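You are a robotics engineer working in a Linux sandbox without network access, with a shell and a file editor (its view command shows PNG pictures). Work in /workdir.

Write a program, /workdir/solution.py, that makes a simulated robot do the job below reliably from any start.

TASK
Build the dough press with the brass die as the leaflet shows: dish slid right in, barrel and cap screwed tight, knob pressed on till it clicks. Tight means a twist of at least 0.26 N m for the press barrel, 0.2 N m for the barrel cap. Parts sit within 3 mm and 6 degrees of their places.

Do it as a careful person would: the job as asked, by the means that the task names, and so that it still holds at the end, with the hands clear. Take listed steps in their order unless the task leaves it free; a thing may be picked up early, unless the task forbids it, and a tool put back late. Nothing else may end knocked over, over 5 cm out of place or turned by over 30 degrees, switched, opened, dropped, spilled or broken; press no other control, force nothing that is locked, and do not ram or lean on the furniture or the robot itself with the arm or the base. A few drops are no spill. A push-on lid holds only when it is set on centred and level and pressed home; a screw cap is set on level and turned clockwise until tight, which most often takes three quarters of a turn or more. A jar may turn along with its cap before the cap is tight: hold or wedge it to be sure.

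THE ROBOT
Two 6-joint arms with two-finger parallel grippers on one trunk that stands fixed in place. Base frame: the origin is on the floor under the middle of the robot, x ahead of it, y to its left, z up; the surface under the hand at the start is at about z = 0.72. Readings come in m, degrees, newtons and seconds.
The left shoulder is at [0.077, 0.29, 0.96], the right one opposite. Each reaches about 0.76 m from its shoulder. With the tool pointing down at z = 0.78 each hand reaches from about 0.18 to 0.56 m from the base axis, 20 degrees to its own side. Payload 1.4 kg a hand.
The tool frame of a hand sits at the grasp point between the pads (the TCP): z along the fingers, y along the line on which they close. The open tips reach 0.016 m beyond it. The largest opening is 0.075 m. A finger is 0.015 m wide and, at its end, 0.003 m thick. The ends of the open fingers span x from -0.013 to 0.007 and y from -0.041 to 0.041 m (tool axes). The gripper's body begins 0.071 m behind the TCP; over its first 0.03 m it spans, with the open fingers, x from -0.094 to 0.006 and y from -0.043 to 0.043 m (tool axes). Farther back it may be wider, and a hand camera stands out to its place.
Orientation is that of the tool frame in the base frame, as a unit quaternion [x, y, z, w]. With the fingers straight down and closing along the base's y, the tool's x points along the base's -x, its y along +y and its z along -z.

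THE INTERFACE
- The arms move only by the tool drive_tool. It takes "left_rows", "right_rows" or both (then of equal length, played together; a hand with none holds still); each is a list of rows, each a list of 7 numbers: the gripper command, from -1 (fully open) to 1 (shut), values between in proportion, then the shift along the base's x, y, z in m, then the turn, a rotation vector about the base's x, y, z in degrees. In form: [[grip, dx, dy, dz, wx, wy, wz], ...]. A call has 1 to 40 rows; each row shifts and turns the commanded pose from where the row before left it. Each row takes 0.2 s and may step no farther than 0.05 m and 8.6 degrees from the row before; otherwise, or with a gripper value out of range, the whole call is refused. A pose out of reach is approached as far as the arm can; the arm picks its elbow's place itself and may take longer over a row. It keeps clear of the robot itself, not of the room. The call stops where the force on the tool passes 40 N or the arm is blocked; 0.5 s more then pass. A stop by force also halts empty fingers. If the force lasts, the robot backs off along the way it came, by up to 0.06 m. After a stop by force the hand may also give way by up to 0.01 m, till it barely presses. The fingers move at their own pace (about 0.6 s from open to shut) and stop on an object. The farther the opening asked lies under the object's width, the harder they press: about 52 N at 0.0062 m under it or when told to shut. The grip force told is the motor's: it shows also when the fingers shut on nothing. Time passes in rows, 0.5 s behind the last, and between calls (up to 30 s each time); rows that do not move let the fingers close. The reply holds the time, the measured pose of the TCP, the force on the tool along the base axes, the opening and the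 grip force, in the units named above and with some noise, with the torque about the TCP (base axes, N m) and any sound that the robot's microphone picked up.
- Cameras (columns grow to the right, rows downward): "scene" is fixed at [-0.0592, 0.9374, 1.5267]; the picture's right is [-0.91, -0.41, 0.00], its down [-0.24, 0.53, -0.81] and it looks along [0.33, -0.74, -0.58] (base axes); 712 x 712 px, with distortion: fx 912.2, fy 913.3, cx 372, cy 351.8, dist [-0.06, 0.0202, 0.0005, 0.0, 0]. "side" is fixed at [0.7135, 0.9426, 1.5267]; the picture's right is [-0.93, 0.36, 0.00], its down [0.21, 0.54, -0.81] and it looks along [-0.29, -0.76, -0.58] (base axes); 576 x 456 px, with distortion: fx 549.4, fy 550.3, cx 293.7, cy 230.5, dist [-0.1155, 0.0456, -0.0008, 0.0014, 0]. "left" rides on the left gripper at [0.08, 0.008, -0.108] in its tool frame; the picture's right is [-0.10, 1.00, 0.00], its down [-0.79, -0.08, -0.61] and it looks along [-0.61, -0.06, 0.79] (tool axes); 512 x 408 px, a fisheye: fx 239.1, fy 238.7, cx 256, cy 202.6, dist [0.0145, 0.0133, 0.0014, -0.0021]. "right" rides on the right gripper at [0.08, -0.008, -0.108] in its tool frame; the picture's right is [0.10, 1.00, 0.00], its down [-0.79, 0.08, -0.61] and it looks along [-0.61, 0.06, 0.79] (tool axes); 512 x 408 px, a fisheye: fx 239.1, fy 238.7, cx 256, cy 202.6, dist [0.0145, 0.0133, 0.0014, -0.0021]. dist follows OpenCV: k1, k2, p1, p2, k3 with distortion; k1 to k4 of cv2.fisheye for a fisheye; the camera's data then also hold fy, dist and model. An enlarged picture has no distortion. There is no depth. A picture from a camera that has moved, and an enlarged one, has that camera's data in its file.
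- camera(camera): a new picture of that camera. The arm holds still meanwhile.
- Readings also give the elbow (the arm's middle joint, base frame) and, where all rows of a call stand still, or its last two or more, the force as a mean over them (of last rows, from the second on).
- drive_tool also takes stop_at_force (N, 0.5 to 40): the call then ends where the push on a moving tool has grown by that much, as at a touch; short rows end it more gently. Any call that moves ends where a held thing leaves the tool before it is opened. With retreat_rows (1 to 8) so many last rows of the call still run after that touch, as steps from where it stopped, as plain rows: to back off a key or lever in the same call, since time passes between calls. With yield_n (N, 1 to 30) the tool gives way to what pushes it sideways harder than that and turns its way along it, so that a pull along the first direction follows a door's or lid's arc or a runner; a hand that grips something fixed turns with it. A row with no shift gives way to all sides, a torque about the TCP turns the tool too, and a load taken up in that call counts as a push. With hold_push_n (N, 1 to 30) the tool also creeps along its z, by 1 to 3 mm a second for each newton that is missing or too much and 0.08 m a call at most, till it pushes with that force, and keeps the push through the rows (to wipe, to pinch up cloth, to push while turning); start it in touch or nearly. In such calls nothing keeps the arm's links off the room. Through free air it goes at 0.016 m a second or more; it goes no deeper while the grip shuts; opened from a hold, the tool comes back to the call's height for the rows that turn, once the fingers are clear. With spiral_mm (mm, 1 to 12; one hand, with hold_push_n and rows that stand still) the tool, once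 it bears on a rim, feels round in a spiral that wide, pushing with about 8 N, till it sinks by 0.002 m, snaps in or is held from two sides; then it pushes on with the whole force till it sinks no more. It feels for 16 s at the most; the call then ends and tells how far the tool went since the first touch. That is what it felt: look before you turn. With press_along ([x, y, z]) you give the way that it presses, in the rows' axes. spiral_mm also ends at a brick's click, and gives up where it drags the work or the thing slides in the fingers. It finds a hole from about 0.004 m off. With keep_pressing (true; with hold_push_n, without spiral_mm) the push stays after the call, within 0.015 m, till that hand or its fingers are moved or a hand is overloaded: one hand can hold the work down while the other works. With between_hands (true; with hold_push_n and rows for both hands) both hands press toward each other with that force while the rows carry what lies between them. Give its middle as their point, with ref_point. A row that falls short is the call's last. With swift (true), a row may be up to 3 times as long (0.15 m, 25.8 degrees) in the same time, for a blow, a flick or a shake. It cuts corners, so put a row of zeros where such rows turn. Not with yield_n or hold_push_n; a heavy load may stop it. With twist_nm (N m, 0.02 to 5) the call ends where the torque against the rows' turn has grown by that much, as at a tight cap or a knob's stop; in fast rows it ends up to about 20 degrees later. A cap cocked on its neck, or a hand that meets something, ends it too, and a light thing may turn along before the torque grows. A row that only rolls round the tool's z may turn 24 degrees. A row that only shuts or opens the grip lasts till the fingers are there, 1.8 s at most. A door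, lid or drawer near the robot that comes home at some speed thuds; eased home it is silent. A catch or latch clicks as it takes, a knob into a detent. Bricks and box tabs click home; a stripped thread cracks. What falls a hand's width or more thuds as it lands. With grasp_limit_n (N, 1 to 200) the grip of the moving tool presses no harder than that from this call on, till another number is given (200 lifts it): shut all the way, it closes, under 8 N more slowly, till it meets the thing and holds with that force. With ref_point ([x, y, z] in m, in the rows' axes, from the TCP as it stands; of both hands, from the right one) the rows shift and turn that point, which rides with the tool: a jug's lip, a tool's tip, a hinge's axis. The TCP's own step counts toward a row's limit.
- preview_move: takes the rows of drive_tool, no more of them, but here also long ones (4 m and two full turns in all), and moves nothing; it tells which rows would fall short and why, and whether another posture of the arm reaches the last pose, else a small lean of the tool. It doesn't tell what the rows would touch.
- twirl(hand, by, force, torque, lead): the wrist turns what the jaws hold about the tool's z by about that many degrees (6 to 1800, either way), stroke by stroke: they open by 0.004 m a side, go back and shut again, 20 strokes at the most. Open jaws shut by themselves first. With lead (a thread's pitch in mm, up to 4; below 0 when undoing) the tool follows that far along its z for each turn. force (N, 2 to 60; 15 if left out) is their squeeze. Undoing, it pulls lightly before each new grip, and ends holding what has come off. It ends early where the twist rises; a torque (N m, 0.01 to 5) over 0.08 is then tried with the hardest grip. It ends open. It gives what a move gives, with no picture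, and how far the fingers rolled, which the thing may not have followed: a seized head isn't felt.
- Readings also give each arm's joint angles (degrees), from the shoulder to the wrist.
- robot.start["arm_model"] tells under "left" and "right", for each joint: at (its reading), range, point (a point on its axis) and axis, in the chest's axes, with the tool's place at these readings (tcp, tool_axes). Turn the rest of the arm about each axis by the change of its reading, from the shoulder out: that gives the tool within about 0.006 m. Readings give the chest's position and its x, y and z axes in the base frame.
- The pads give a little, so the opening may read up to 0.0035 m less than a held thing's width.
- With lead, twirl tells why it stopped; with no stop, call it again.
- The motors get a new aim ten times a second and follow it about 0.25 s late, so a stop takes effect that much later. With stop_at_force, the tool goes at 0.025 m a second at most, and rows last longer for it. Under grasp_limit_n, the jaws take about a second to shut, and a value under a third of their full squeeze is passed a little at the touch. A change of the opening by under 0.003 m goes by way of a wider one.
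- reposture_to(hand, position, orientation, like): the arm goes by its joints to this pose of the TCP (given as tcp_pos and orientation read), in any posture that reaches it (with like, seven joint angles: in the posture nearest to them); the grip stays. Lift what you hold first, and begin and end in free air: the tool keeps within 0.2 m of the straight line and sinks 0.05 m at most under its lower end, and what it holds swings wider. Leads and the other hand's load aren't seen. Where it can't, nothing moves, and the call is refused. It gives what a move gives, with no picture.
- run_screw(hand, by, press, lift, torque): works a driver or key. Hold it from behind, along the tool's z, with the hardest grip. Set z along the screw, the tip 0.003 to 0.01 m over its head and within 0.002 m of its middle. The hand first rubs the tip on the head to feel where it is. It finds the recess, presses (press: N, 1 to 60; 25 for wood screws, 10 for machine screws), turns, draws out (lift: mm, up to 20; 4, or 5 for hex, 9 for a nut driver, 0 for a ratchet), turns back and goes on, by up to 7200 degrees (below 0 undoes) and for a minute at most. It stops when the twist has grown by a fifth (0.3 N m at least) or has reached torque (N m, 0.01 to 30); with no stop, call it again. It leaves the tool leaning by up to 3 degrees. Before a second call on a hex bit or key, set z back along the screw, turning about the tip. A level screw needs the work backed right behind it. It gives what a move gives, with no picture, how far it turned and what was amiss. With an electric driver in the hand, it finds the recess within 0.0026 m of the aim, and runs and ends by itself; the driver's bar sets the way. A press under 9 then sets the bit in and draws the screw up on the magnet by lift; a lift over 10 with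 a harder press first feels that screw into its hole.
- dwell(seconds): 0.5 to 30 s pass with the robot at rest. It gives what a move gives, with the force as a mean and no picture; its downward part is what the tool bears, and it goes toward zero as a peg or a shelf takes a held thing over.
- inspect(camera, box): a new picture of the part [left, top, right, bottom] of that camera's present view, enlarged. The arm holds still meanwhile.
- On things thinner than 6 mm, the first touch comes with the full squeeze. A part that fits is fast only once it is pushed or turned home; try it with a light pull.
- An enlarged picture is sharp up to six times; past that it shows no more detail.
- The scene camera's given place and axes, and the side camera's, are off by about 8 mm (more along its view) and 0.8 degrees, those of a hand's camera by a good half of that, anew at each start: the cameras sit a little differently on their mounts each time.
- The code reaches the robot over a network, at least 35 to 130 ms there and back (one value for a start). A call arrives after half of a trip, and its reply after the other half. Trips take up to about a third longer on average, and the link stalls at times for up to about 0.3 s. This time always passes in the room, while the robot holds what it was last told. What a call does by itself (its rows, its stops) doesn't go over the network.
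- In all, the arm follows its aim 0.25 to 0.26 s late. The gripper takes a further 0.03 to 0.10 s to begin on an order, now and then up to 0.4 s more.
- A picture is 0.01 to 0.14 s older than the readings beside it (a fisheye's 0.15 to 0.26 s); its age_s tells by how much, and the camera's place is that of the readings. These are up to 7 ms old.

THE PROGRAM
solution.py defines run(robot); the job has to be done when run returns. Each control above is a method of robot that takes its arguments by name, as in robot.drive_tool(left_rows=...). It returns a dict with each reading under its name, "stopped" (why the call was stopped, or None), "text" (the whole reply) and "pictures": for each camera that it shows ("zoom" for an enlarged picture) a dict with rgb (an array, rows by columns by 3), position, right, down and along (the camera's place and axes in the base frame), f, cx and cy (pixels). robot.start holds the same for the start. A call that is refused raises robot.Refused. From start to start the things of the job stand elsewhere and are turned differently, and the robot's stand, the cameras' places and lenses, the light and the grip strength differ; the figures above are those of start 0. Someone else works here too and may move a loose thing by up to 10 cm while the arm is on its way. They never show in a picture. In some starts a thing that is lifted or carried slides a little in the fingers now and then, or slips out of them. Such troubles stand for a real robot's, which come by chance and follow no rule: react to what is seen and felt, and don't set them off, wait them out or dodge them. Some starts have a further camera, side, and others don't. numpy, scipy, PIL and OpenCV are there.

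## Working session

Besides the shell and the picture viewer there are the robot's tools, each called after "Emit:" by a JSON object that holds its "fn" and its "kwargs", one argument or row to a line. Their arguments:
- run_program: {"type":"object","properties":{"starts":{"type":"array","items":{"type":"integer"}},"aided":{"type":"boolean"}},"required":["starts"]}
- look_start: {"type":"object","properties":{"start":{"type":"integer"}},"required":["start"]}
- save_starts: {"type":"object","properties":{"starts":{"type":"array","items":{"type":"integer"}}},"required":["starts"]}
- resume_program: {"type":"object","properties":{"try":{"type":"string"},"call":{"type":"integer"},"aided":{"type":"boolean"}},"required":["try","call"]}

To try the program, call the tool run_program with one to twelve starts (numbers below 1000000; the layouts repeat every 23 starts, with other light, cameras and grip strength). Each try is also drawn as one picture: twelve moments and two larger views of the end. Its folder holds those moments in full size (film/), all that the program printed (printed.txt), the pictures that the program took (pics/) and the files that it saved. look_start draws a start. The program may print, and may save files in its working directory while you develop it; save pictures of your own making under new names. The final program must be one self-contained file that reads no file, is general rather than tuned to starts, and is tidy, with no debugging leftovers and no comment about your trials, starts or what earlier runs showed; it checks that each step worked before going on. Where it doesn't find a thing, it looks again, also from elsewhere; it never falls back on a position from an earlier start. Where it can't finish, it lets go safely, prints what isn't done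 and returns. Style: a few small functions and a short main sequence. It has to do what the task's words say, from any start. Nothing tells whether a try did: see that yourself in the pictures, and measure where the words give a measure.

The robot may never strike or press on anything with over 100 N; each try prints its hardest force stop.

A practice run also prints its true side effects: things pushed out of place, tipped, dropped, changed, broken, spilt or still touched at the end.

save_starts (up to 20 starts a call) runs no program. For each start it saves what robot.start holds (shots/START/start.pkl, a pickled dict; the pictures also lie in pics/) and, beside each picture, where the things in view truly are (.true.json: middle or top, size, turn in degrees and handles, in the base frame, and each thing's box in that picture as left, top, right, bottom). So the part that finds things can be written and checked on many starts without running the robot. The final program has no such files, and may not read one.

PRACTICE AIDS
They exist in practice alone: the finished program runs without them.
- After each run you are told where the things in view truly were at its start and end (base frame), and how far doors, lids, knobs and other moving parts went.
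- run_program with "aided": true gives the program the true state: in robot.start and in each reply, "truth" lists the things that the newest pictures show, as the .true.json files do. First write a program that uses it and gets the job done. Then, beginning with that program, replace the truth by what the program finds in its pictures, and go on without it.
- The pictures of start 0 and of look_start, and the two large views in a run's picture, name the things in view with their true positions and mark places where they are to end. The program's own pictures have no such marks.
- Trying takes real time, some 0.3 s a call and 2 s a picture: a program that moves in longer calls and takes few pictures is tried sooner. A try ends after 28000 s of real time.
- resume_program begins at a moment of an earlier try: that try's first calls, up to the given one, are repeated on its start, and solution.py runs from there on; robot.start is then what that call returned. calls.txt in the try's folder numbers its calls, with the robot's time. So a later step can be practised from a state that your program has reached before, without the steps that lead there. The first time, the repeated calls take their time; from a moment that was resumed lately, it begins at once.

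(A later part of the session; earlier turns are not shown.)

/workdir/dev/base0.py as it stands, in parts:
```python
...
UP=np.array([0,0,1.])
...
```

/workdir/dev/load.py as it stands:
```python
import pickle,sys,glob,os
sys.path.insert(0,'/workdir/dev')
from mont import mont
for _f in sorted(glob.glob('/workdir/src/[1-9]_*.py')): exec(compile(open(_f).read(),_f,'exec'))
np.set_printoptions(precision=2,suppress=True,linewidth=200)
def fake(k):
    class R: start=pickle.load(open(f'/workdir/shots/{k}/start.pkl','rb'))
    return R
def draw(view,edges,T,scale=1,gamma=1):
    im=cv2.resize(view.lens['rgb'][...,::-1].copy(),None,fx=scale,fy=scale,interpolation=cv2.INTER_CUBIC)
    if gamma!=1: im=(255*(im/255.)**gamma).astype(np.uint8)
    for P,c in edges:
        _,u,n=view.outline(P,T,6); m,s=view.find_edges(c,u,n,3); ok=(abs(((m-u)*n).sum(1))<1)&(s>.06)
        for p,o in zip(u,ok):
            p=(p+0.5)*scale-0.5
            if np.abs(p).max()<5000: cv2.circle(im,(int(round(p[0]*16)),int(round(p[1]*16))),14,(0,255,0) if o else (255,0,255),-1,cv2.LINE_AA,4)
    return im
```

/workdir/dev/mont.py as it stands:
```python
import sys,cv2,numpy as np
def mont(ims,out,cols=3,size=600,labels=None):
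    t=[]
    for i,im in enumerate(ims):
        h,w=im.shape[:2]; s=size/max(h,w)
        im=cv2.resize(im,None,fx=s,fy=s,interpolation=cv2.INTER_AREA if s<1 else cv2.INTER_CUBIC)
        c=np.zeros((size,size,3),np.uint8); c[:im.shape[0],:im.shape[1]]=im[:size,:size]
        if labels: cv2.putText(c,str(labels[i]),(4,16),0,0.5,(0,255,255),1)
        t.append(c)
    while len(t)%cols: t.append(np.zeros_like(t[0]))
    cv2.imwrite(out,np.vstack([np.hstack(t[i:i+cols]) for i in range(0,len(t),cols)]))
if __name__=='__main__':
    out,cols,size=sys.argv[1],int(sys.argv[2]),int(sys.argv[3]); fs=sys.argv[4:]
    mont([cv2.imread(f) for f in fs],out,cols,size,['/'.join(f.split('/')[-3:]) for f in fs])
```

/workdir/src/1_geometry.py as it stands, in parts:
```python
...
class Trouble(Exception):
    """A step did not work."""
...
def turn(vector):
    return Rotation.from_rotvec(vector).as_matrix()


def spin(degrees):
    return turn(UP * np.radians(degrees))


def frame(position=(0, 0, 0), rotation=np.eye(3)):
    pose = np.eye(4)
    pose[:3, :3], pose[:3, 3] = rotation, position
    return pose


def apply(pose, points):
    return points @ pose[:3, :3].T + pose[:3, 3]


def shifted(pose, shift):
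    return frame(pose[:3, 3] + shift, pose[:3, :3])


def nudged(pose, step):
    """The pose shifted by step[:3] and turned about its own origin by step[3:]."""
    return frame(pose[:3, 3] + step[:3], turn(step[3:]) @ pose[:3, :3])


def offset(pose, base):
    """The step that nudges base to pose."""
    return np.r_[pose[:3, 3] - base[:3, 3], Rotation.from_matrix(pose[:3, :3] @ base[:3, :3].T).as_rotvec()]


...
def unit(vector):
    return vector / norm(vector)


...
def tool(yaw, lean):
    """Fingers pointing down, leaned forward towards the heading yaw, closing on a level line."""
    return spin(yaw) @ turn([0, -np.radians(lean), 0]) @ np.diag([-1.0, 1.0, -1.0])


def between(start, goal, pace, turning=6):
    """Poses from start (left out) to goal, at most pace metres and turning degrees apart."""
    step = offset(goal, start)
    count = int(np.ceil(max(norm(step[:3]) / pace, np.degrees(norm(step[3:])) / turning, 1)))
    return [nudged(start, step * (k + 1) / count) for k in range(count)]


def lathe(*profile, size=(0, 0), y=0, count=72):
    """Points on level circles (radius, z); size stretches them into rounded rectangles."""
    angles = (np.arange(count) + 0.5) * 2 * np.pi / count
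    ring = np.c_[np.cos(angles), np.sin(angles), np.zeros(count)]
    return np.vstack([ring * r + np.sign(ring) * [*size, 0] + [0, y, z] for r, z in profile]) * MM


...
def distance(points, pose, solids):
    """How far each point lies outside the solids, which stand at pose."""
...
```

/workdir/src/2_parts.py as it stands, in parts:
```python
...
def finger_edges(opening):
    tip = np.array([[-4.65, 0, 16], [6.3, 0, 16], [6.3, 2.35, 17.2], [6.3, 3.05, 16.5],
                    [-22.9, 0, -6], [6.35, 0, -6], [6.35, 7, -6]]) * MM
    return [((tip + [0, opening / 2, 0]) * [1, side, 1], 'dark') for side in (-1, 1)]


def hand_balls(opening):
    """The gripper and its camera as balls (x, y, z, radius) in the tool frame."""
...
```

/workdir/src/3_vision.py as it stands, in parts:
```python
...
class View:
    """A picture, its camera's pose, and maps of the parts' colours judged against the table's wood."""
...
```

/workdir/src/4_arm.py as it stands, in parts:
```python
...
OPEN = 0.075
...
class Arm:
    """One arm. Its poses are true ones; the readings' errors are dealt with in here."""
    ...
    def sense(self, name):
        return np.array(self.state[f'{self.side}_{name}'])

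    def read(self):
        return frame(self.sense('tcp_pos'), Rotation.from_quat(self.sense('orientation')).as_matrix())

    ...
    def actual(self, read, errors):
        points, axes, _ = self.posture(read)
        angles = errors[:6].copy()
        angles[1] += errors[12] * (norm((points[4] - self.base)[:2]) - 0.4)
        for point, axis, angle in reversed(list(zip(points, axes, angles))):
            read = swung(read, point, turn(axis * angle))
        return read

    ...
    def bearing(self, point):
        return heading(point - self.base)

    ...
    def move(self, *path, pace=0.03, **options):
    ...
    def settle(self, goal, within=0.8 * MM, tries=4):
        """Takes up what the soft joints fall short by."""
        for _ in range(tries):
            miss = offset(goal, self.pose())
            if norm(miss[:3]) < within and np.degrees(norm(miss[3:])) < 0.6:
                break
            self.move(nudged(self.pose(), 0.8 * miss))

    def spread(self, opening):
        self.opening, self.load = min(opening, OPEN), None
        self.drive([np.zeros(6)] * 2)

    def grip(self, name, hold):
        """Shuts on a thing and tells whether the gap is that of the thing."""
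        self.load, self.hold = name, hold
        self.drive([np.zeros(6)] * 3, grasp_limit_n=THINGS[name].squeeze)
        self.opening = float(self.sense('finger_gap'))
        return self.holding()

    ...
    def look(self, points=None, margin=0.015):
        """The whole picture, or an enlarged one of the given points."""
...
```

```bash
cd /workdir/src && sed -i 's/^USUAL_ERRORS = .*/USUAL_ERRORS = np.r_[np.zeros(12), 0.045]/; s/^ERROR_SPREAD = .*/ERROR_SPREAD = np.r_[0.02, [0.04] * 5, 0.003, 0.003, 0.006, [0.007] * 3, 0.04]/' 4_arm.py && cat > 5_bench.py <<'E'
# ---------------------------------------------------------------- the bench: where things are, and ways round them

class Bench:
    def __init__(self, robot):
        self.arms = [Arm(robot, 'left'), Arm(robot, 'right')]
        self.loose = {}     # name: pose, of all that stands on the table
        self.built = []

    def stand(self):
        return self.loose['stand']

    def on_axis(self, height):
        """The upright pose on the press's axis, so many millimetres over the table."""
        return self.stand() @ frame(NECK + UP * height * MM)

    def home(self, name):
        if name == 'dish':
            return self.stand() @ frame([0, RAILED, THINGS[name].seat * MM])
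        return self.on_axis(THINGS[name].seat)

    def gaps(self, poses, balls, skip=()):
        """For each tool pose (rows) the balls' gap to the table, the shelf and each thing (columns)."""
        points = np.array([apply(pose, balls[:, :3]) for pose in poses])
        shelf = np.maximum(self.stand()[0, 3] + 0.14 - points[..., 0], TABLE + 0.27 - points[..., 2])
        things = {**self.loose, **{name: self.home(name) for name in self.built}}
        gaps = [points[..., 2] - TABLE + 0.012, shelf]
        gaps += [distance(points, pose, THINGS[name].solids) for name, pose in things.items() if name not in skip]
        return (np.array(gaps) - balls[:, 3]).min(2).T

    def risk(self, arm, poses, opening, skip=()):
        """A cost that grows as the hand comes near things, or the arm near its limits."""
        slack = min(arm.slack(pose) for pose in poses)
        if slack < 0:
            return 100 - 100 * slack
        gaps = self.gaps(poses, hand_balls(opening), skip).min(0)
        return np.sum(((0.012 - gaps).clip(0) / 0.008) ** 3) + (max(0.03 - slack, 0) / 0.02) ** 2

    def travel(self, arm, goal):
        """Takes the hand to the goal on the lowest way that keeps clear of everything."""
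        start, balls, best = arm.pose(), arm.balls(), (np.inf, None)
        ends = self.gaps([start, goal], balls)
        for height, back in product((0, 0.1, 0.14, 0.18, 0.22, 0.26, 0.3), (0, 0.06)):
            path = [start, raised(arm, start, height, back), raised(arm, goal, height, back), goal]
            poses = [pose for a, b in zip(path, path[1:]) for pose in between(a, b, 0.02, 12)]
            spots = np.array([pose[:3, 3] for pose in poses])
            wanted = np.minimum(*(gaps + 0.25 * norm(spots - end[:3, 3], axis=1)[:, None]
                                  for gaps, end in zip(ends, (start, goal)))).clip(None, 0.025)
            short = max((wanted - self.gaps(poses, balls)).max(), -2 * min(arm.slack(pose) for pose in poses))
            best = min(best, (short, path), key=lambda entry: entry[0])
            if short < 0.002:
                break
        if arm.move(*best[1][1:]):
            raise Trouble(f'the {arm.side} hand was stopped on its way')

    def park(self, arm):
        self.travel(arm, frame([0.22, 1.4 * arm.base[1], TABLE + 0.26], tool(0, 10)))


def raised(arm, pose, height, back):
    """The pose lifted to a height over the table, and drawn towards the shoulder till it is within reach."""
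    inward = unit((arm.base - pose[:3, 3]) * [1, 1, 0])
    pose = shifted(pose, UP * max(TABLE + height - pose[2, 3], 0) + inward * back)
    for _ in range(8):
        if arm.slack(pose) > 0 or norm((pose[:3, 3] - arm.base)[:2]) < 0.3:
            break
        pose = shifted(pose, inward * 0.012)
    return pose


def viewpoint(arm, target, swing, lean, away):
    """A reachable tool pose whose camera sees the target over the fingertips."""
    for lean in range(lean, 65, 5):
        rotation = tool(arm.bearing(target) + swing, lean)
        sight = rotation @ unit(np.array([-0.3, 0, 1]))
        pose = frame(target - away * sight - rotation @ arm.mount[:3, 3], rotation)
        if arm.slack(pose) > 0.015:
            break
    return pose


def gripping(name, place, yaw, lean):
    """The tool pose that grips a round part standing at the place."""
    thing, rotation = THINGS[name], tool(yaw, lean)
    behind = spin(yaw)[:, 0] * (7 if thing.tip > 20 else 3.5) * MM
    return frame(place[:3, 3] + UP * thing.tip * MM - behind - rotation @ PAD, rotation)


def drawn_back(pose, length):
    return shifted(pose, unit(UP - pose[:3, 2]) * length)


def open_for(name):
    return min((THINGS[name].width + 22) * MM, OPEN)


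def plan_round(bench, name):
    """The arm, the lean, and the yaws for gripping and for fitting a round part."""
    thing, place, plans = THINGS[name], bench.loose[name], []
    for arm, lean in product(bench.arms, range(20, 61, 5)):
        def pick_cost(yaw):
            pose = gripping(name, place, yaw, lean)
            cost = bench.risk(arm, [pose, drawn_back(pose, 0.025), drawn_back(pose, 0.05)], open_for(name), [name])
            return cost + ((yaw - arm.bearing(place[:3, 3])) / 70) ** 2

        def fit_cost(yaw):
            poses = [gripping(name, bench.on_axis(height), yaw, lean) for height in (thing.seat, thing.rim + 10)]
            cost = bench.risk(arm, poses, (thing.width + 8) * MM)
            return cost + ((yaw - arm.bearing(bench.stand()[:3, 3])) / 70) ** 2

        costs, yaws = zip(*(min((cost(yaw), yaw) for yaw in arm.bearing(spot[:3, 3]) + np.arange(-75, 76, 10))
                            for cost, spot in ((pick_cost, place), (fit_cost, bench.stand()))))
        plans.append((sum(costs) + (lean / 30) ** 2, arm, lean, *yaws))
    return min(plans, key=lambda plan: plan[0])


def plan_dish(bench):
    """The arm, and the tool poses for gripping the dish by its wall and for holding it when it is home."""
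    place, home, plans = bench.loose['dish'], bench.home('dish'), []
    walls = [((side * 36.3, y), facing) for side in (-1, 1) for y in (-44, -30) for facing in (90, -90)]
    walls += [((x, -61.3), facing) for x in (-15, 0, 15) for facing in (0, 180)]
    for arm, ((x, y), facing), lean in product(bench.arms, walls, range(5, 46, 5)):
        hold = gripping('dish', frame([x * MM, y * MM, 0]), facing, lean)
        slide = [home @ frame([0, -back, lift]) @ hold for back, lift in ((0, 0), (SLIDE / 2, 0), (SLIDE, 0), (SLIDE, 0.02))]
        cost = bench.risk(arm, slide, 0.012, ['dish']) + ((lean - 20) / 30) ** 2
        for pose in (place @ frame(rotation=spin(flip)) @ hold for flip in (0, 180) if cost < 100):
            plans.append((cost + bench.risk(arm, [pose, drawn_back(pose, 0.05)], 0.02, ['dish']), arm, pose, hold))
    return min(plans, key=lambda plan: plan[0])


SLIDE = 0.035
E
cd /workdir; cat >> dev/load.py <<'E'
NAMES={'press stand':'stand','catch dish':'dish','stick die':'die','noodle die':'noodle die','press gasket':'gasket','gasket rest':'rest','press barrel':'barrel','press plunger':'plunger','barrel cap':'cap','palm knob':'knob','leaflet':'leaflet'}
def true_places(items):
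    out={}
    for t in items:
        if t['name'] in NAMES:
            T=frame([*t['centre'][:2],t['foot_top_z'][0]],spin(t['yaw']))
            out[NAMES[t['name']]]=T@frame([0,-.0965,0]) if t['name']=='leaflet' else T
    return out
def layout(k):
    import json
    items=[]
    for f in glob.glob(f'/workdir/shots/{k}/pics/*.true.json'): items+=json.load(open(f))['things']
    return true_places(items)
ORDER=['dish','die','gasket','barrel','plunger','cap','knob']
E
cat > dev/plans.py <<'E'
exec(open('/workdir/dev/load.py').read())
import time
for k in (map(int,sys.argv[1:]) if sys.argv[1:] else range(23)):
    b=Bench(fake(k)); b.loose=layout(k); s=f'{k:2d} '; t=time.time()
    c,a,pose,hold=plan_dish(b); s+=f'dish {a.side[0]} c{c:.1f} {hold[0,3]*1e3:.0f},{hold[1,3]*1e3:.0f} l{np.degrees(np.arccos(-hold[2,2])):.0f}'
    del b.loose['dish']; b.built.append('dish')
    for n in ORDER[1:]:
        c,a,lean,y1,y2=plan_round(b,n); s+=f' | {n[:3]} {a.side[0]} c{c:.1f} l{lean} {y1-a.bearing(b.loose[n][:3,3]):.0f} {y2-a.bearing(b.stand()[:3,3]):.0f}'
        del b.loose[n]; b.built.append(n)
    print(s,f'{time.time()-t:.0f}s')
E
time python3 dev/plans.py
```

```text
 0 dish r c0.0 -12,-61 l20 | die l c3.4 l20 15 -5 | gas l c1.5 l20 -5 -5 | bar l c0.5 l20 -5 -5 | plu r c1.5 l35 -5 -5 | cap l c0.6 l20 -5 -5 | kno l c0.5 l20 -5 -5 6s
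 1 dish r c4.7 -36,-38 l30 | die l c3.4 l20 15 -5 | gas l c2.0 l20 25 5 | bar l c0.5 l20 -5 -5 | plu l c1.5 l30 -5 -5 | cap r c1.5 l30 -5 5 | kno l c1.8 l40 -5 -5 6s
 2 dish r c0.0 -12,-61 l20 | die l c3.7 l20 35 5 | gas l c1.5 l20 5 5 | bar l c0.5 l20 -5 -5 | plu r c1.1 l25 -5 -5 | cap r c0.6 l20 -5 -5 | kno l c0.5 l20 -5 5 6s
 3 dish r c0.0 -18,-61 l20 | die r c3.4 l20 -5 5 | gas l c1.6 l20 25 5 | bar l c0.5 l20 -5 -5 | plu l c1.1 l30 -5 -5 | cap l c0.8 l25 -5 -5 | kno l c0.7 l25 -5 -5 6s
 4 dish r c0.8 25,-61 l45 | die r c3.9 l30 -5 -5 | gas l c2.4 l35 -5 5 | bar l c1.7 l35 -5 5 | plu r c2.4 l45 -5 -5 | cap r c1.9 l40 -5 -5 | kno l c2.3 l45 -5 5 5s
 5 dish r c0.0 18,-61 l20 | die r c3.4 l20 -15 5 | gas r c2.2 l20 5 5 | bar r c0.7 l25 -5 -5 | plu r c1.1 l30 -5 -5 | cap r c0.7 l20 -5 -5 | kno l c2.2 l40 -5 5 6s
 6 dish r c0.0 -18,-61 l20 | die l c3.4 l20 -5 -5 | gas l c1.5 l20 -5 -5 | bar l c0.5 l20 -5 -5 | plu r c1.1 l30 -5 -5 | cap r c0.8 l20 -5 5 | kno l c2.8 l50 5 -5 6s
 7 dish r c0.0 -12,-61 l20 | die l c3.8 l20 35 -5 | gas l c2.1 l30 -15 -5 | bar l c0.5 l20 -5 5 | plu r c1.1 l30 -5 -5 | cap r c0.8 l25 -5 5 | kno l c1.0 l30 -5 5 7s
 8 dish r c0.0 -12,-61 l20 | die l c3.6 l20 5 5 | gas l c1.5 l20 -5 -5 | bar l c0.5 l20 -5 -5 | plu l c1.1 l30 -5 -5 | cap l c0.8 l25 -5 5 | kno l c0.7 l25 -5 -5 5s
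 9 dish r c0.0 -12,-61 l20 | die l c3.4 l20 -5 -5 | gas l c1.5 l20 15 5 | bar l c0.5 l20 -5 -5 | plu r c0.8 l25 5 -5 | cap r c0.6 l20 -5 -5 | kno l c1.0 l30 -5 -5 5s
10 dish r c0.0 -12,-61 l20 | die l c3.4 l20 -5 5 | gas l c1.5 l20 -5 5 | bar l c0.5 l20 -5 -5 | plu l c1.5 l35 -5 -5 | cap l c0.8 l25 -5 5 | kno l c0.7 l25 -5 5 5s
11 dish r c0.2 -9,-61 l30 | die l c4.2 l35 -5 5 | gas l c2.4 l35 5 5 | bar l c1.5 l35 -5 5 | plu l c2.9 l50 -5 -5 | cap l c2.4 l45 -5 5 | kno l c2.4 l45 -25 -5 5s
12 dish r c0.0 -12,-61 l20 | die l c3.4 l20 -5 -5 | gas l c1.5 l20 5 5 | bar l c0.5 l20 -5 -5 | plu l c0.6 l20 -5 -5 | cap l c0.6 l20 -5 -5 | kno l c1.8 l40 -5 -5 7s
13 dish r c0.4 21,-61 l30 | die l c3.4 l20 -5 -5 | gas l c1.6 l20 5 -5 | bar l c0.5 l20 -5 -5 | plu l c1.1 l30 -5 -5 | cap l c0.6 l20 -5 -5 | kno l c0.5 l20 -5 -5 5s
14 dish r c0.0 -12,-61 l20 | die l c3.6 l25 -5 -5 | gas l c1.8 l25 -5 -5 | bar l c1.0 l25 -5 5 | plu r c2.1 l40 -5 -5 | cap l c1.6 l35 -5 5 | kno l c1.5 l35 -5 5 5s
15 dish r c0.0 -12,-61 l20 | die l c3.4 l20 -5 5 | gas l c1.5 l20 -5 5 | bar l c0.7 l25 -5 -5 | plu l c1.9 l35 -5 5 | cap l c1.4 l30 -5 5 | kno l c1.2 l30 -5 5 5s
16 dish r c0.0 -12,-61 l20 | die l c3.4 l20 5 5 | gas l c1.5 l20 -5 5 | bar l c0.7 l25 -5 -5 | plu r c1.8 l35 -5 -5 | cap r c1.3 l30 -5 -5 | kno l c1.3 l30 5 5 5s
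17 dish r c2.0 -36,-39 l25 | die r c3.4 l20 -5 -5 | gas l c1.5 l20 -5 -5 | bar l c0.5 l20 -5 -5 | plu r c0.6 l20 -5 5 | cap r c0.6 l20 -5 -5 | kno l c0.5 l20 -5 -5 6s
18 dish r c0.0 -12,-61 l20 | die l c3.5 l20 25 -5 | gas l c1.5 l20 -5 5 | bar l c0.5 l20 -5 -5 | plu l c0.6 l20 5 -5 | cap r c0.6 l20 -5 5 | kno l c1.0 l30 -5 -5 6s
19 dish r c0.0 -12,-61 l20 | die l c3.5 l20 15 5 | gas l c1.5 l20 -5 -5 | bar l c0.7 l25 -5 -5 | plu r c1.5 l35 -5 -5 | cap r c1.1 l30 -5 -5 | kno l c1.1 l30 -5 5 5s
20 dish r c0.0 -12,-61 l20 | die l c3.5 l20 25 5 | gas l c1.5 l20 -5 -5 | bar l c0.5 l20 -5 -5 | plu r c0.8 l25 -5 -5 | cap r c0.6 l20 -5 5 | kno l c0.6 l20 -5 5 7s
21 dish r c0.0 -12,-61 l20 | die l c3.4 l20 -5 5 | gas l c1.5 l20 5 -5 | bar l c0.5 l20 -5 -5 | plu r c1.6 l35 -5 -5 | cap l c0.9 l25 -5 5 | kno l c0.8 l25 -5 5 7s
22 dish r c0.0 -13,-61 l15 | die l c3.4 l20 -5 -5 | gas l c1.5 l20 5 5 | bar l c0.5 l20 -5 -5 | plu l c1.5 l35 -5 -5 | cap l c1.1 l30 -5 5 | kno l c1.8 l40 -5 -5 5s
real	2m14.553s
user	2m13.774s
sys	0m0.258s
```

```bash
cd /workdir/src && cat > 6_calibrate.py <<'E'
# ---------------------------------------------------------------- calibration

def doubt(level, upward, degrees, yaw=None):
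    return [level * MM, level * MM, upward * MM, *np.radians([degrees, degrees, degrees if yaw is None else yaw])]


def bulk(name, pose):
    return apply(pose, np.vstack([points for points, _ in THINGS[name].edges]))


def solve_errors(bench, stand_sights, finger_sights):
    """Finds both arms' errors, and the stand's place, that explain all sights; returns the worst miss."""
    first, lift = bench.stand(), frame(UP * 0.06)
    tips = np.array([PAD + [0, side * OPEN / 2, 0] for side in (-1, 1)])

    def unpack(values):
        errors = USUAL_ERRORS + values[3:].reshape(2, -1) * ERROR_SPREAD
        return dict(zip(bench.arms, errors)), nudged(first, np.r_[values[:2] * 0.1, 0, 0, 0, values[2]])

    def misses(values):
        errors, stand = unpack(values)
        rows = [offset(arm.actual(read, errors[arm]) @ arm.eye(errors[arm]) @ seen @ lift, stand @ lift)
                / doubt(1, 1, 0.3) for arm, read, seen in stand_sights]
        rows += [(apply(arm.eye(errors[arm]) @ seen, tips) - tips).ravel() / (0.4 * MM) for arm, seen in finger_sights]
        return np.concatenate([*rows, values])

    result = least_squares(misses, np.zeros(3 + 2 * len(USUAL_ERRORS)), method='lm', max_nfev=150)
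    errors, bench.loose['stand'] = unpack(result.x)
    for arm in bench.arms:
        arm.errors = errors[arm]
    return abs(result.fun).max()


def calibrate(bench):
    stand_sights, finger_sights = [], []
    for arm, other in (bench.arms, bench.arms[::-1]):
        bench.park(other)
        for swing, lean, away in ((0, 10, 0.33), (40, 25, 0.32), (0, 40, 0.33), (-40, 25, 0.3), (0, 5, 0.26)):
            bench.travel(arm, viewpoint(arm, bench.on_axis(30)[:3, 3], swing, lean, away))
            if sum(who is arm for who, _ in finger_sights) < 2:
                edges = finger_edges(float(arm.sense('finger_gap')))
                view = arm.look(apply(arm.pose(), np.vstack([points for points, _ in edges])), 0.012)
                pose, share, _ = view.fit(edges, arm.pose(), doubt(5, 5, 0.5), 50)
                if share > 0.45:
                    finger_sights.append((arm, inv(view.pose) @ pose))
            view = arm.look(bulk('stand', bench.stand()), 0.02)
            pose, share, _ = view.fit(THINGS['stand'].edges, bench.stand(), doubt(20, 20, 3.5), 80)
            if share > 0.3:
                stand_sights.append((arm, arm.read(), inv(view.pose) @ pose))
                worst = solve_errors(bench, stand_sights, finger_sights)
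    return worst


E
cd /workdir; cat > dev/dbg.py <<'E'


# ======== debugging wrapper (development only)
import pickle, sys, time, traceback
np.set_printoptions(precision=2, suppress=True, linewidth=220)
LOG = open('log.txt', 'w'); REC = []; TRUTH = {}; COUNT = [0]; CLOCK = [0]
NAMES={'press stand':'stand','catch dish':'dish','stick die':'die','noodle die':'noodle die','press gasket':'gasket','gasket rest':'rest','press barrel':'barrel','press plunger':'plunger','barrel cap':'cap','palm knob':'knob','leaflet':'leaflet'}
def log(*a): print(*a, file=LOG, flush=True)
def mmdeg(v): return np.r_[v[:3]*1e3, np.degrees(v[3:])]
def true_places():
    out={}
    for n,t in TRUTH.items():
        T=frame([*t['centre'][:2],t['foot_top_z'][0]],spin(t['yaw'])); out[n]=T@frame([0,-.0965,0]) if n=='leaflet' else T
    return out
def note_truth(r):
    for t in r.get('truth') or []:
        if t['name'] in NAMES: TRUTH[NAMES[t['name']]]=dict(t,call=COUNT[0])
def say_truth(*names):
    for n in names:
        t=TRUTH.get(n)
        if t: log('   TRUE',n,t['centre'],'yaw',t['yaw'],'tilt',t['tilt'],t['foot_top_z'],'@',t['call'],{k:v for k,v in t.items() if k not in('name','centre','yaw','tilt','foot_top_z','call','box','size')})
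class Spy:
    def __init__(s,robot): s._r=robot; s.start=robot.start; s.Refused=robot.Refused; note_truth(robot.start)
    def __getattr__(s,name):
        def call(**k):
            r=getattr(s._r,name)(**k); COUNT[0]+=1; note_truth(r)
            if 'time' in r:
                CLOCK[0]=r['time']
                h=k.get('hand') or ('left' if 'left_rows' in k else 'right'); rows=k.get(h+'_rows',[])
                extra=[l for l in r['text'].split('\n') if not l.startswith(('left_','right_','time','chest','truth')) and l.strip()]
                log(f"#{COUNT[0]} {r['time']} {h[0]} n{len(rows)}",{a:(np.round(b,3).tolist() if not isinstance(b,str) else b) for a,b in k.items() if 'rows' not in a} or '','p',np.round(np.array(r[h+'_tcp_pos'])*1e3,1).tolist(),'F',r[h+'_contact_force'],'T',r[h+'_wrist_torque'],'gap %.1f'%(r[h+'_finger_gap']*1e3),r[h+'_grasp_force'],'STOP '+str(r['stopped']) if r['stopped'] else '',' '.join(extra)[:400])
            return r
        return call
_init=View.__init__
def _spy_init(s,picture,pose,wood):
    _init(s,picture,pose,wood); s.rec=dict(pic={k:v for k,v in picture.items() if k!='rgb'},jpg=cv2.imencode('.png',picture['rgb'])[1],pose=pose,wood=wood,call=COUNT[0],fits=[],truth={k:dict(v) for k,v in TRUTH.items()},tag=TAG[0]); REC.append(s.rec)
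View.__init__=_spy_init
TAG=['']
def tag(t): TAG[0]=t; log('==',t)
_fit=View.fit
def _spy_fit(s,edges,guess,doubt,*a,**k):
    out=_fit(s,edges,guess,doubt,*a,**k); name=next((n for n,t in THINGS.items() if t.edges is edges),'other')
    s.rec['fits'].append(dict(name=name,edges=edges,guess=guess,doubt=doubt,out=out))
    log(f'   pic {len(REC)-1} fit {name} share {out[1]:.2f} moved',mmdeg(offset(out[0],guess)),'at',out[0][:3,3]*1e3); return out
View.fit=_spy_fit
def checkpoint(bench,name):
    pickle.dump(dict(arms=[{k:v for k,v in vars(a).items() if k not in('robot','state')} for a in bench.arms],bench={k:v for k,v in vars(bench).items() if k!='arms'},count=COUNT[0],truth=TRUTH),open(f'state_{name}.pkl','wb')); log('CHECKPOINT',name,'call',COUNT[0])
def restore(robot,path):
    D=pickle.load(open(path,'rb')); bench=Bench.__new__(Bench); vars(bench).update(D['bench']); bench.arms=[]; COUNT[0]=D['count']; TRUTH.update(D['truth'])
    for d in D['arms']:
        a=Arm.__new__(Arm); vars(a).update(d); a.robot=robot; a.state=robot.start; bench.arms.append(a)
    return bench
def finish():
    pickle.dump(REC,open('rec.pkl','wb')); log('END calls',COUNT[0],'cpu',round(time.process_time()))
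def guarded(f):
    def run(robot):
        try: f(Spy(robot))
        except Exception:
            log(traceback.format_exc()); print(traceback.format_exc()[-300:])
        finish()
    return run
E
cat > build.sh <<'E'
#!/bin/bash
# ./build.sh            -> final program;  ./build.sh dev/exp.py -> with debugging wrapper and that experiment
cd /workdir
if [ -z "$1" ]; then cat src/[1-9]_*.py > solution.py; else cat src/[1-9]_*.py dev/dbg.py "$@" > solution.py; fi
python3 -m py_compile solution.py && wc -l solution.py
E
chmod +x build.sh
cat > dev/show.py <<'E'
# show.py run out cols size [raw] indices/tags
exec(open('/workdir/dev/load.py').read())
def load_rec(run):
    R=pickle.load(open(glob.glob(f'/workdir/runs/{run}*/rec.pkl')[0],'rb'))
    return R
def view_of(r): return View(dict(r['pic'],rgb=cv2.imdecode(r['jpg'],1)),r['pose'],r['wood'])
if __name__=='__main__':
    R=load_rec(sys.argv[1]); out,cols,size=sys.argv[2],int(sys.argv[3]),int(sys.argv[4]); sel=sys.argv[5:]; ims=[];lab=[]
    for i,r in enumerate(R):
        if str(i) in sel or r['tag'] in sel or any('-' in s and s[0].isdigit() and int(s.split('-')[0])<=i<=int(s.split('-')[1]) for s in sel):
            v=view_of(r); im=v.lens['rgb'][...,::-1].copy()
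            if 'raw' not in sel:
                for f in r['fits']:
                    o=draw(v,f['edges'],f['out'][0]); m=(o!=v.lens['rgb'][...,::-1]).any(2); im[m]=o[m]
            ims.append(im); lab.append(f"{i} #{r['call']} {r['tag']} "+' '.join(f"{f['out'][1]:.2f}" for f in r['fits']))
    mont(ims,out,cols,size,lab)
E
cat > dev/e1.py <<'E'
def pick(bench,name):
    cost,arm,lean,yaw,yaw2=plan_round(bench,name); log('plan',name,arm.side,cost,lean,yaw,yaw2)
    other=[a for a in bench.arms if a is not arm][0]; bench.park(other)
    arm.opening=open_for(name)
    tag('find '+name)
    bench.travel(arm,drawn_back(gripping(name,bench.loose[name],yaw,lean),0.05))
    for back in (0.012,0):
        view=arm.look(bulk(name,bench.loose[name]))
        pose,share,_=view.fit(THINGS[name].edges,bench.loose[name],doubt(8,1.5,0.3))
        if share>0.3: bench.loose[name]=frame(pose[:3,3])
        goal=drawn_back(gripping(name,bench.loose[name],yaw,lean),back); arm.move(goal,pace=0.012); arm.settle(goal)
    log('miss',mmdeg(offset(arm.pose(),goal)))
    hold=inv(arm.pose())@bench.loose.pop(name); hold[1,3]=0
    log('grip',arm.grip(name,hold)); tag('held '+name)
    view=arm.look(bulk(name,arm.pose()@hold)); view.fit(THINGS[name].edges,arm.pose()@hold,doubt(3,3,2)); say_truth(name)
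    arm.move(shifted(arm.pose(),UP*0.025),pace=0.012)
    view=arm.look(bulk(name,arm.pose()@hold)); view.fit(THINGS[name].edges,arm.pose()@hold,doubt(3,3,2)); say_truth(name)
    return arm,yaw2-yaw
def over(bench,arm,height,yaw):
    part=arm.pose()@arm.hold; R=spin(yaw)@part[:3,:3]
    R=turn(np.cross(R[:,2],UP))@R
    return frame(bench.on_axis(height)[:3,3],R)@inv(arm.hold)
NECKS=THINGS['stand'].edges[2:]
@guarded
def run(robot):
    bench=Bench(robot); bench.loose=true_places(); tag('calib')
    log('worst',calibrate(bench)); 
    for a in bench.arms: log(a.side,np.degrees(a.errors[:6]),mmdeg(a.errors[6:12]),a.errors[12])
    S=true_places()['stand']; log('stand err',mmdeg(offset(bench.stand(),S)))
    for n in bench.loose:
        if n!='stand': bench.loose[n]=shifted(bench.loose[n],bench.stand()[:3,3]-S[:3,3])
    checkpoint(bench,'calib')
    for name in('die','gasket','barrel'):
        th=THINGS[name]
        arm,yaw=pick(bench,name); tag('over '+name)
        bench.travel(arm,over(bench,arm,th.rim+12,yaw))
        for h in(12,4):
            arm.settle(over(bench,arm,th.rim+h,0)); part=arm.pose()@arm.hold
            view=arm.look(np.vstack([apply(part,lathe((29,0),(29,15))),apply(bench.stand(),NECKS[0][0])]),0.008)
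            view.fit(th.edges,part,doubt(3,3,2)); view.fit(NECKS,bench.stand(),doubt(3,2,0.3)); log('   believed',part[:3,3]*1e3,bench.on_axis(0)[:3,3]*1e3); say_truth(name,'stand')
        arm.look()
        checkpoint(bench,'over_'+name)
        tag('down '+name)
        for h in np.r_[np.arange(th.rim+1,th.seat,-3),th.seat-1]:
            goal=over(bench,arm,h,0); arm.move(goal,pace=0.003); log('   miss',h,mmdeg(offset(arm.pose(),goal)))
            if arm.pose()[2,3]-goal[2,3]>0.0035: break
        view=arm.look(apply(bench.stand(),NECKS[0][0]),0.02); say_truth(name,'stand')
        arm.spread(arm.opening+0.012); bench.built.append(name)
        arm.move(drawn_back(arm.pose(),0.04),pace=0.012)
        view=arm.look(apply(bench.stand(),NECKS[0][0]),0.02); say_truth(name,'stand')
        checkpoint(bench,'done_'+name)
E
./build.sh dev/e1.py
```

```text
727 solution.py
```

Emit:
{"fn": "run_program", "kwargs": {
  "starts": [0],
  "aided": true
}}

```text
start 0: the program ran to its end; ended at 146 s after 126 calls; force stops 0; side effects: none; picture: runs/009_start0/film.png
truly, at the start (base frame, m): press stand middle [0.41, 0.062, 0.762], turned -89.0 degrees; catch dish middle [0.378, -0.179, 0.729], turned -71.0 degrees; stick die middle [0.332, 0.186, 0.726], turned -84.0 degrees; press gasket middle [0.314, 0.278, 0.734], turned -88.0 degrees; press plunger middle [0.485, -0.315, 0.787], turned 14.0 degrees; press barrel middle [0.429, 0.187, 0.774], turned 23.0 degrees; barrel cap middle [0.339, -0.072, 0.728], turned 1.0 degrees; palm knob middle [0.447, 0.324, 0.732], turned 130.0 degrees; gasket rest middle [0.314, 0.278, 0.726], turned -88.0 degrees; blue tray left inner wall middle [0.42, -0.388, 0.721], turned to 0.0 degrees (shut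 90.0, open 0.0); noodle die middle [0.34, 0.345, 0.726], turned -90.0 degrees; blue tray left wall top middle [0.42, -0.415, 0.721], turned to 0.0 degrees (shut 90.0, open 0.0); blue tray left front ear middle [0.331, -0.441, 0.721], turned to 0.0 degrees (shut 90.0, open 0.0); blue tray left outer wall middle [0.42, -0.443, 0.721], turned to 0.0 degrees (shut 90.0, open 0.0); leaflet middle [0.659, 0.001, 0.853], turned -99.0 degrees; egg middle [0.707, -0.103, 1.076], turned 17.0 degrees
truly, at the end (base frame, m): press stand middle [0.41, 0.062, 0.762], turned -89.0 degrees; catch dish middle [0.378, -0.179, 0.729], turned -71.0 degrees; stick die middle [0.415, 0.062, 0.808], turned -114.0 degrees; press gasket middle [0.414, 0.062, 0.807], turned -107.0 degrees; press plunger middle [0.485, -0.315, 0.787], turned 14.0 degrees; press barrel middle [0.415, 0.063, 0.856], turned 7.0 degrees; barrel cap middle [0.339, -0.072, 0.728], turned 1.0 degrees; palm knob middle [0.447, 0.324, 0.732], turned 130.0 degrees; leaflet middle [0.659, 0.001, 0.853], turned -99.0 degrees; blue tray left front ear middle [0.331, -0.441, 0.721], turned to 0.0 degrees (shut 90.0, open 0.0); gasket rest middle [0.314, 0.278, 0.726], turned -88.0 degrees; blue tray front wall middle [0.329, -0.57, 0.721], turned to 0.0 degrees (shut 90.0, open 0.0); blue tray left wall top middle [0.42, -0.415, 0.721], turned to 0.0 degrees (shut 90.0, open 0.0); blue tray left outer wall middle [0.42, -0.443, 0.721], turned to 0.0 degrees (shut 90.0, open 0.0); blue tray left inner wall middle [0.42, -0.388, 0.721], turned to 0.0 degrees (shut 90.0, open 0.0); noodle die middle [0.34, 0.345, 0.726], turned -90.0 degrees
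truly, parts that move: blue tray left inner wall turns from 90 (shut) to 0 (open) degrees: 0 at the start, 0 to 0 on the way, 0 at the end; blue tray left wall top turns from 90 (shut) to 0 (open) degrees: 0 at the start, 0 to 0 on the way, 0 at the end; blue tray left front ear turns from 90 (shut) to 0 (open) degrees: 0 at the start, 0 to 0 on the way, 0 at the end; blue tray left outer wall turns from 90 (shut) to 0 (open) degrees: 0 at the start, 0 to 0 on the way, 0 at the end; blue tray front wall turns from 90 (shut) to 0 (open) degrees: 0 at the start, 0 to 0 on the way, 0 at the end
```

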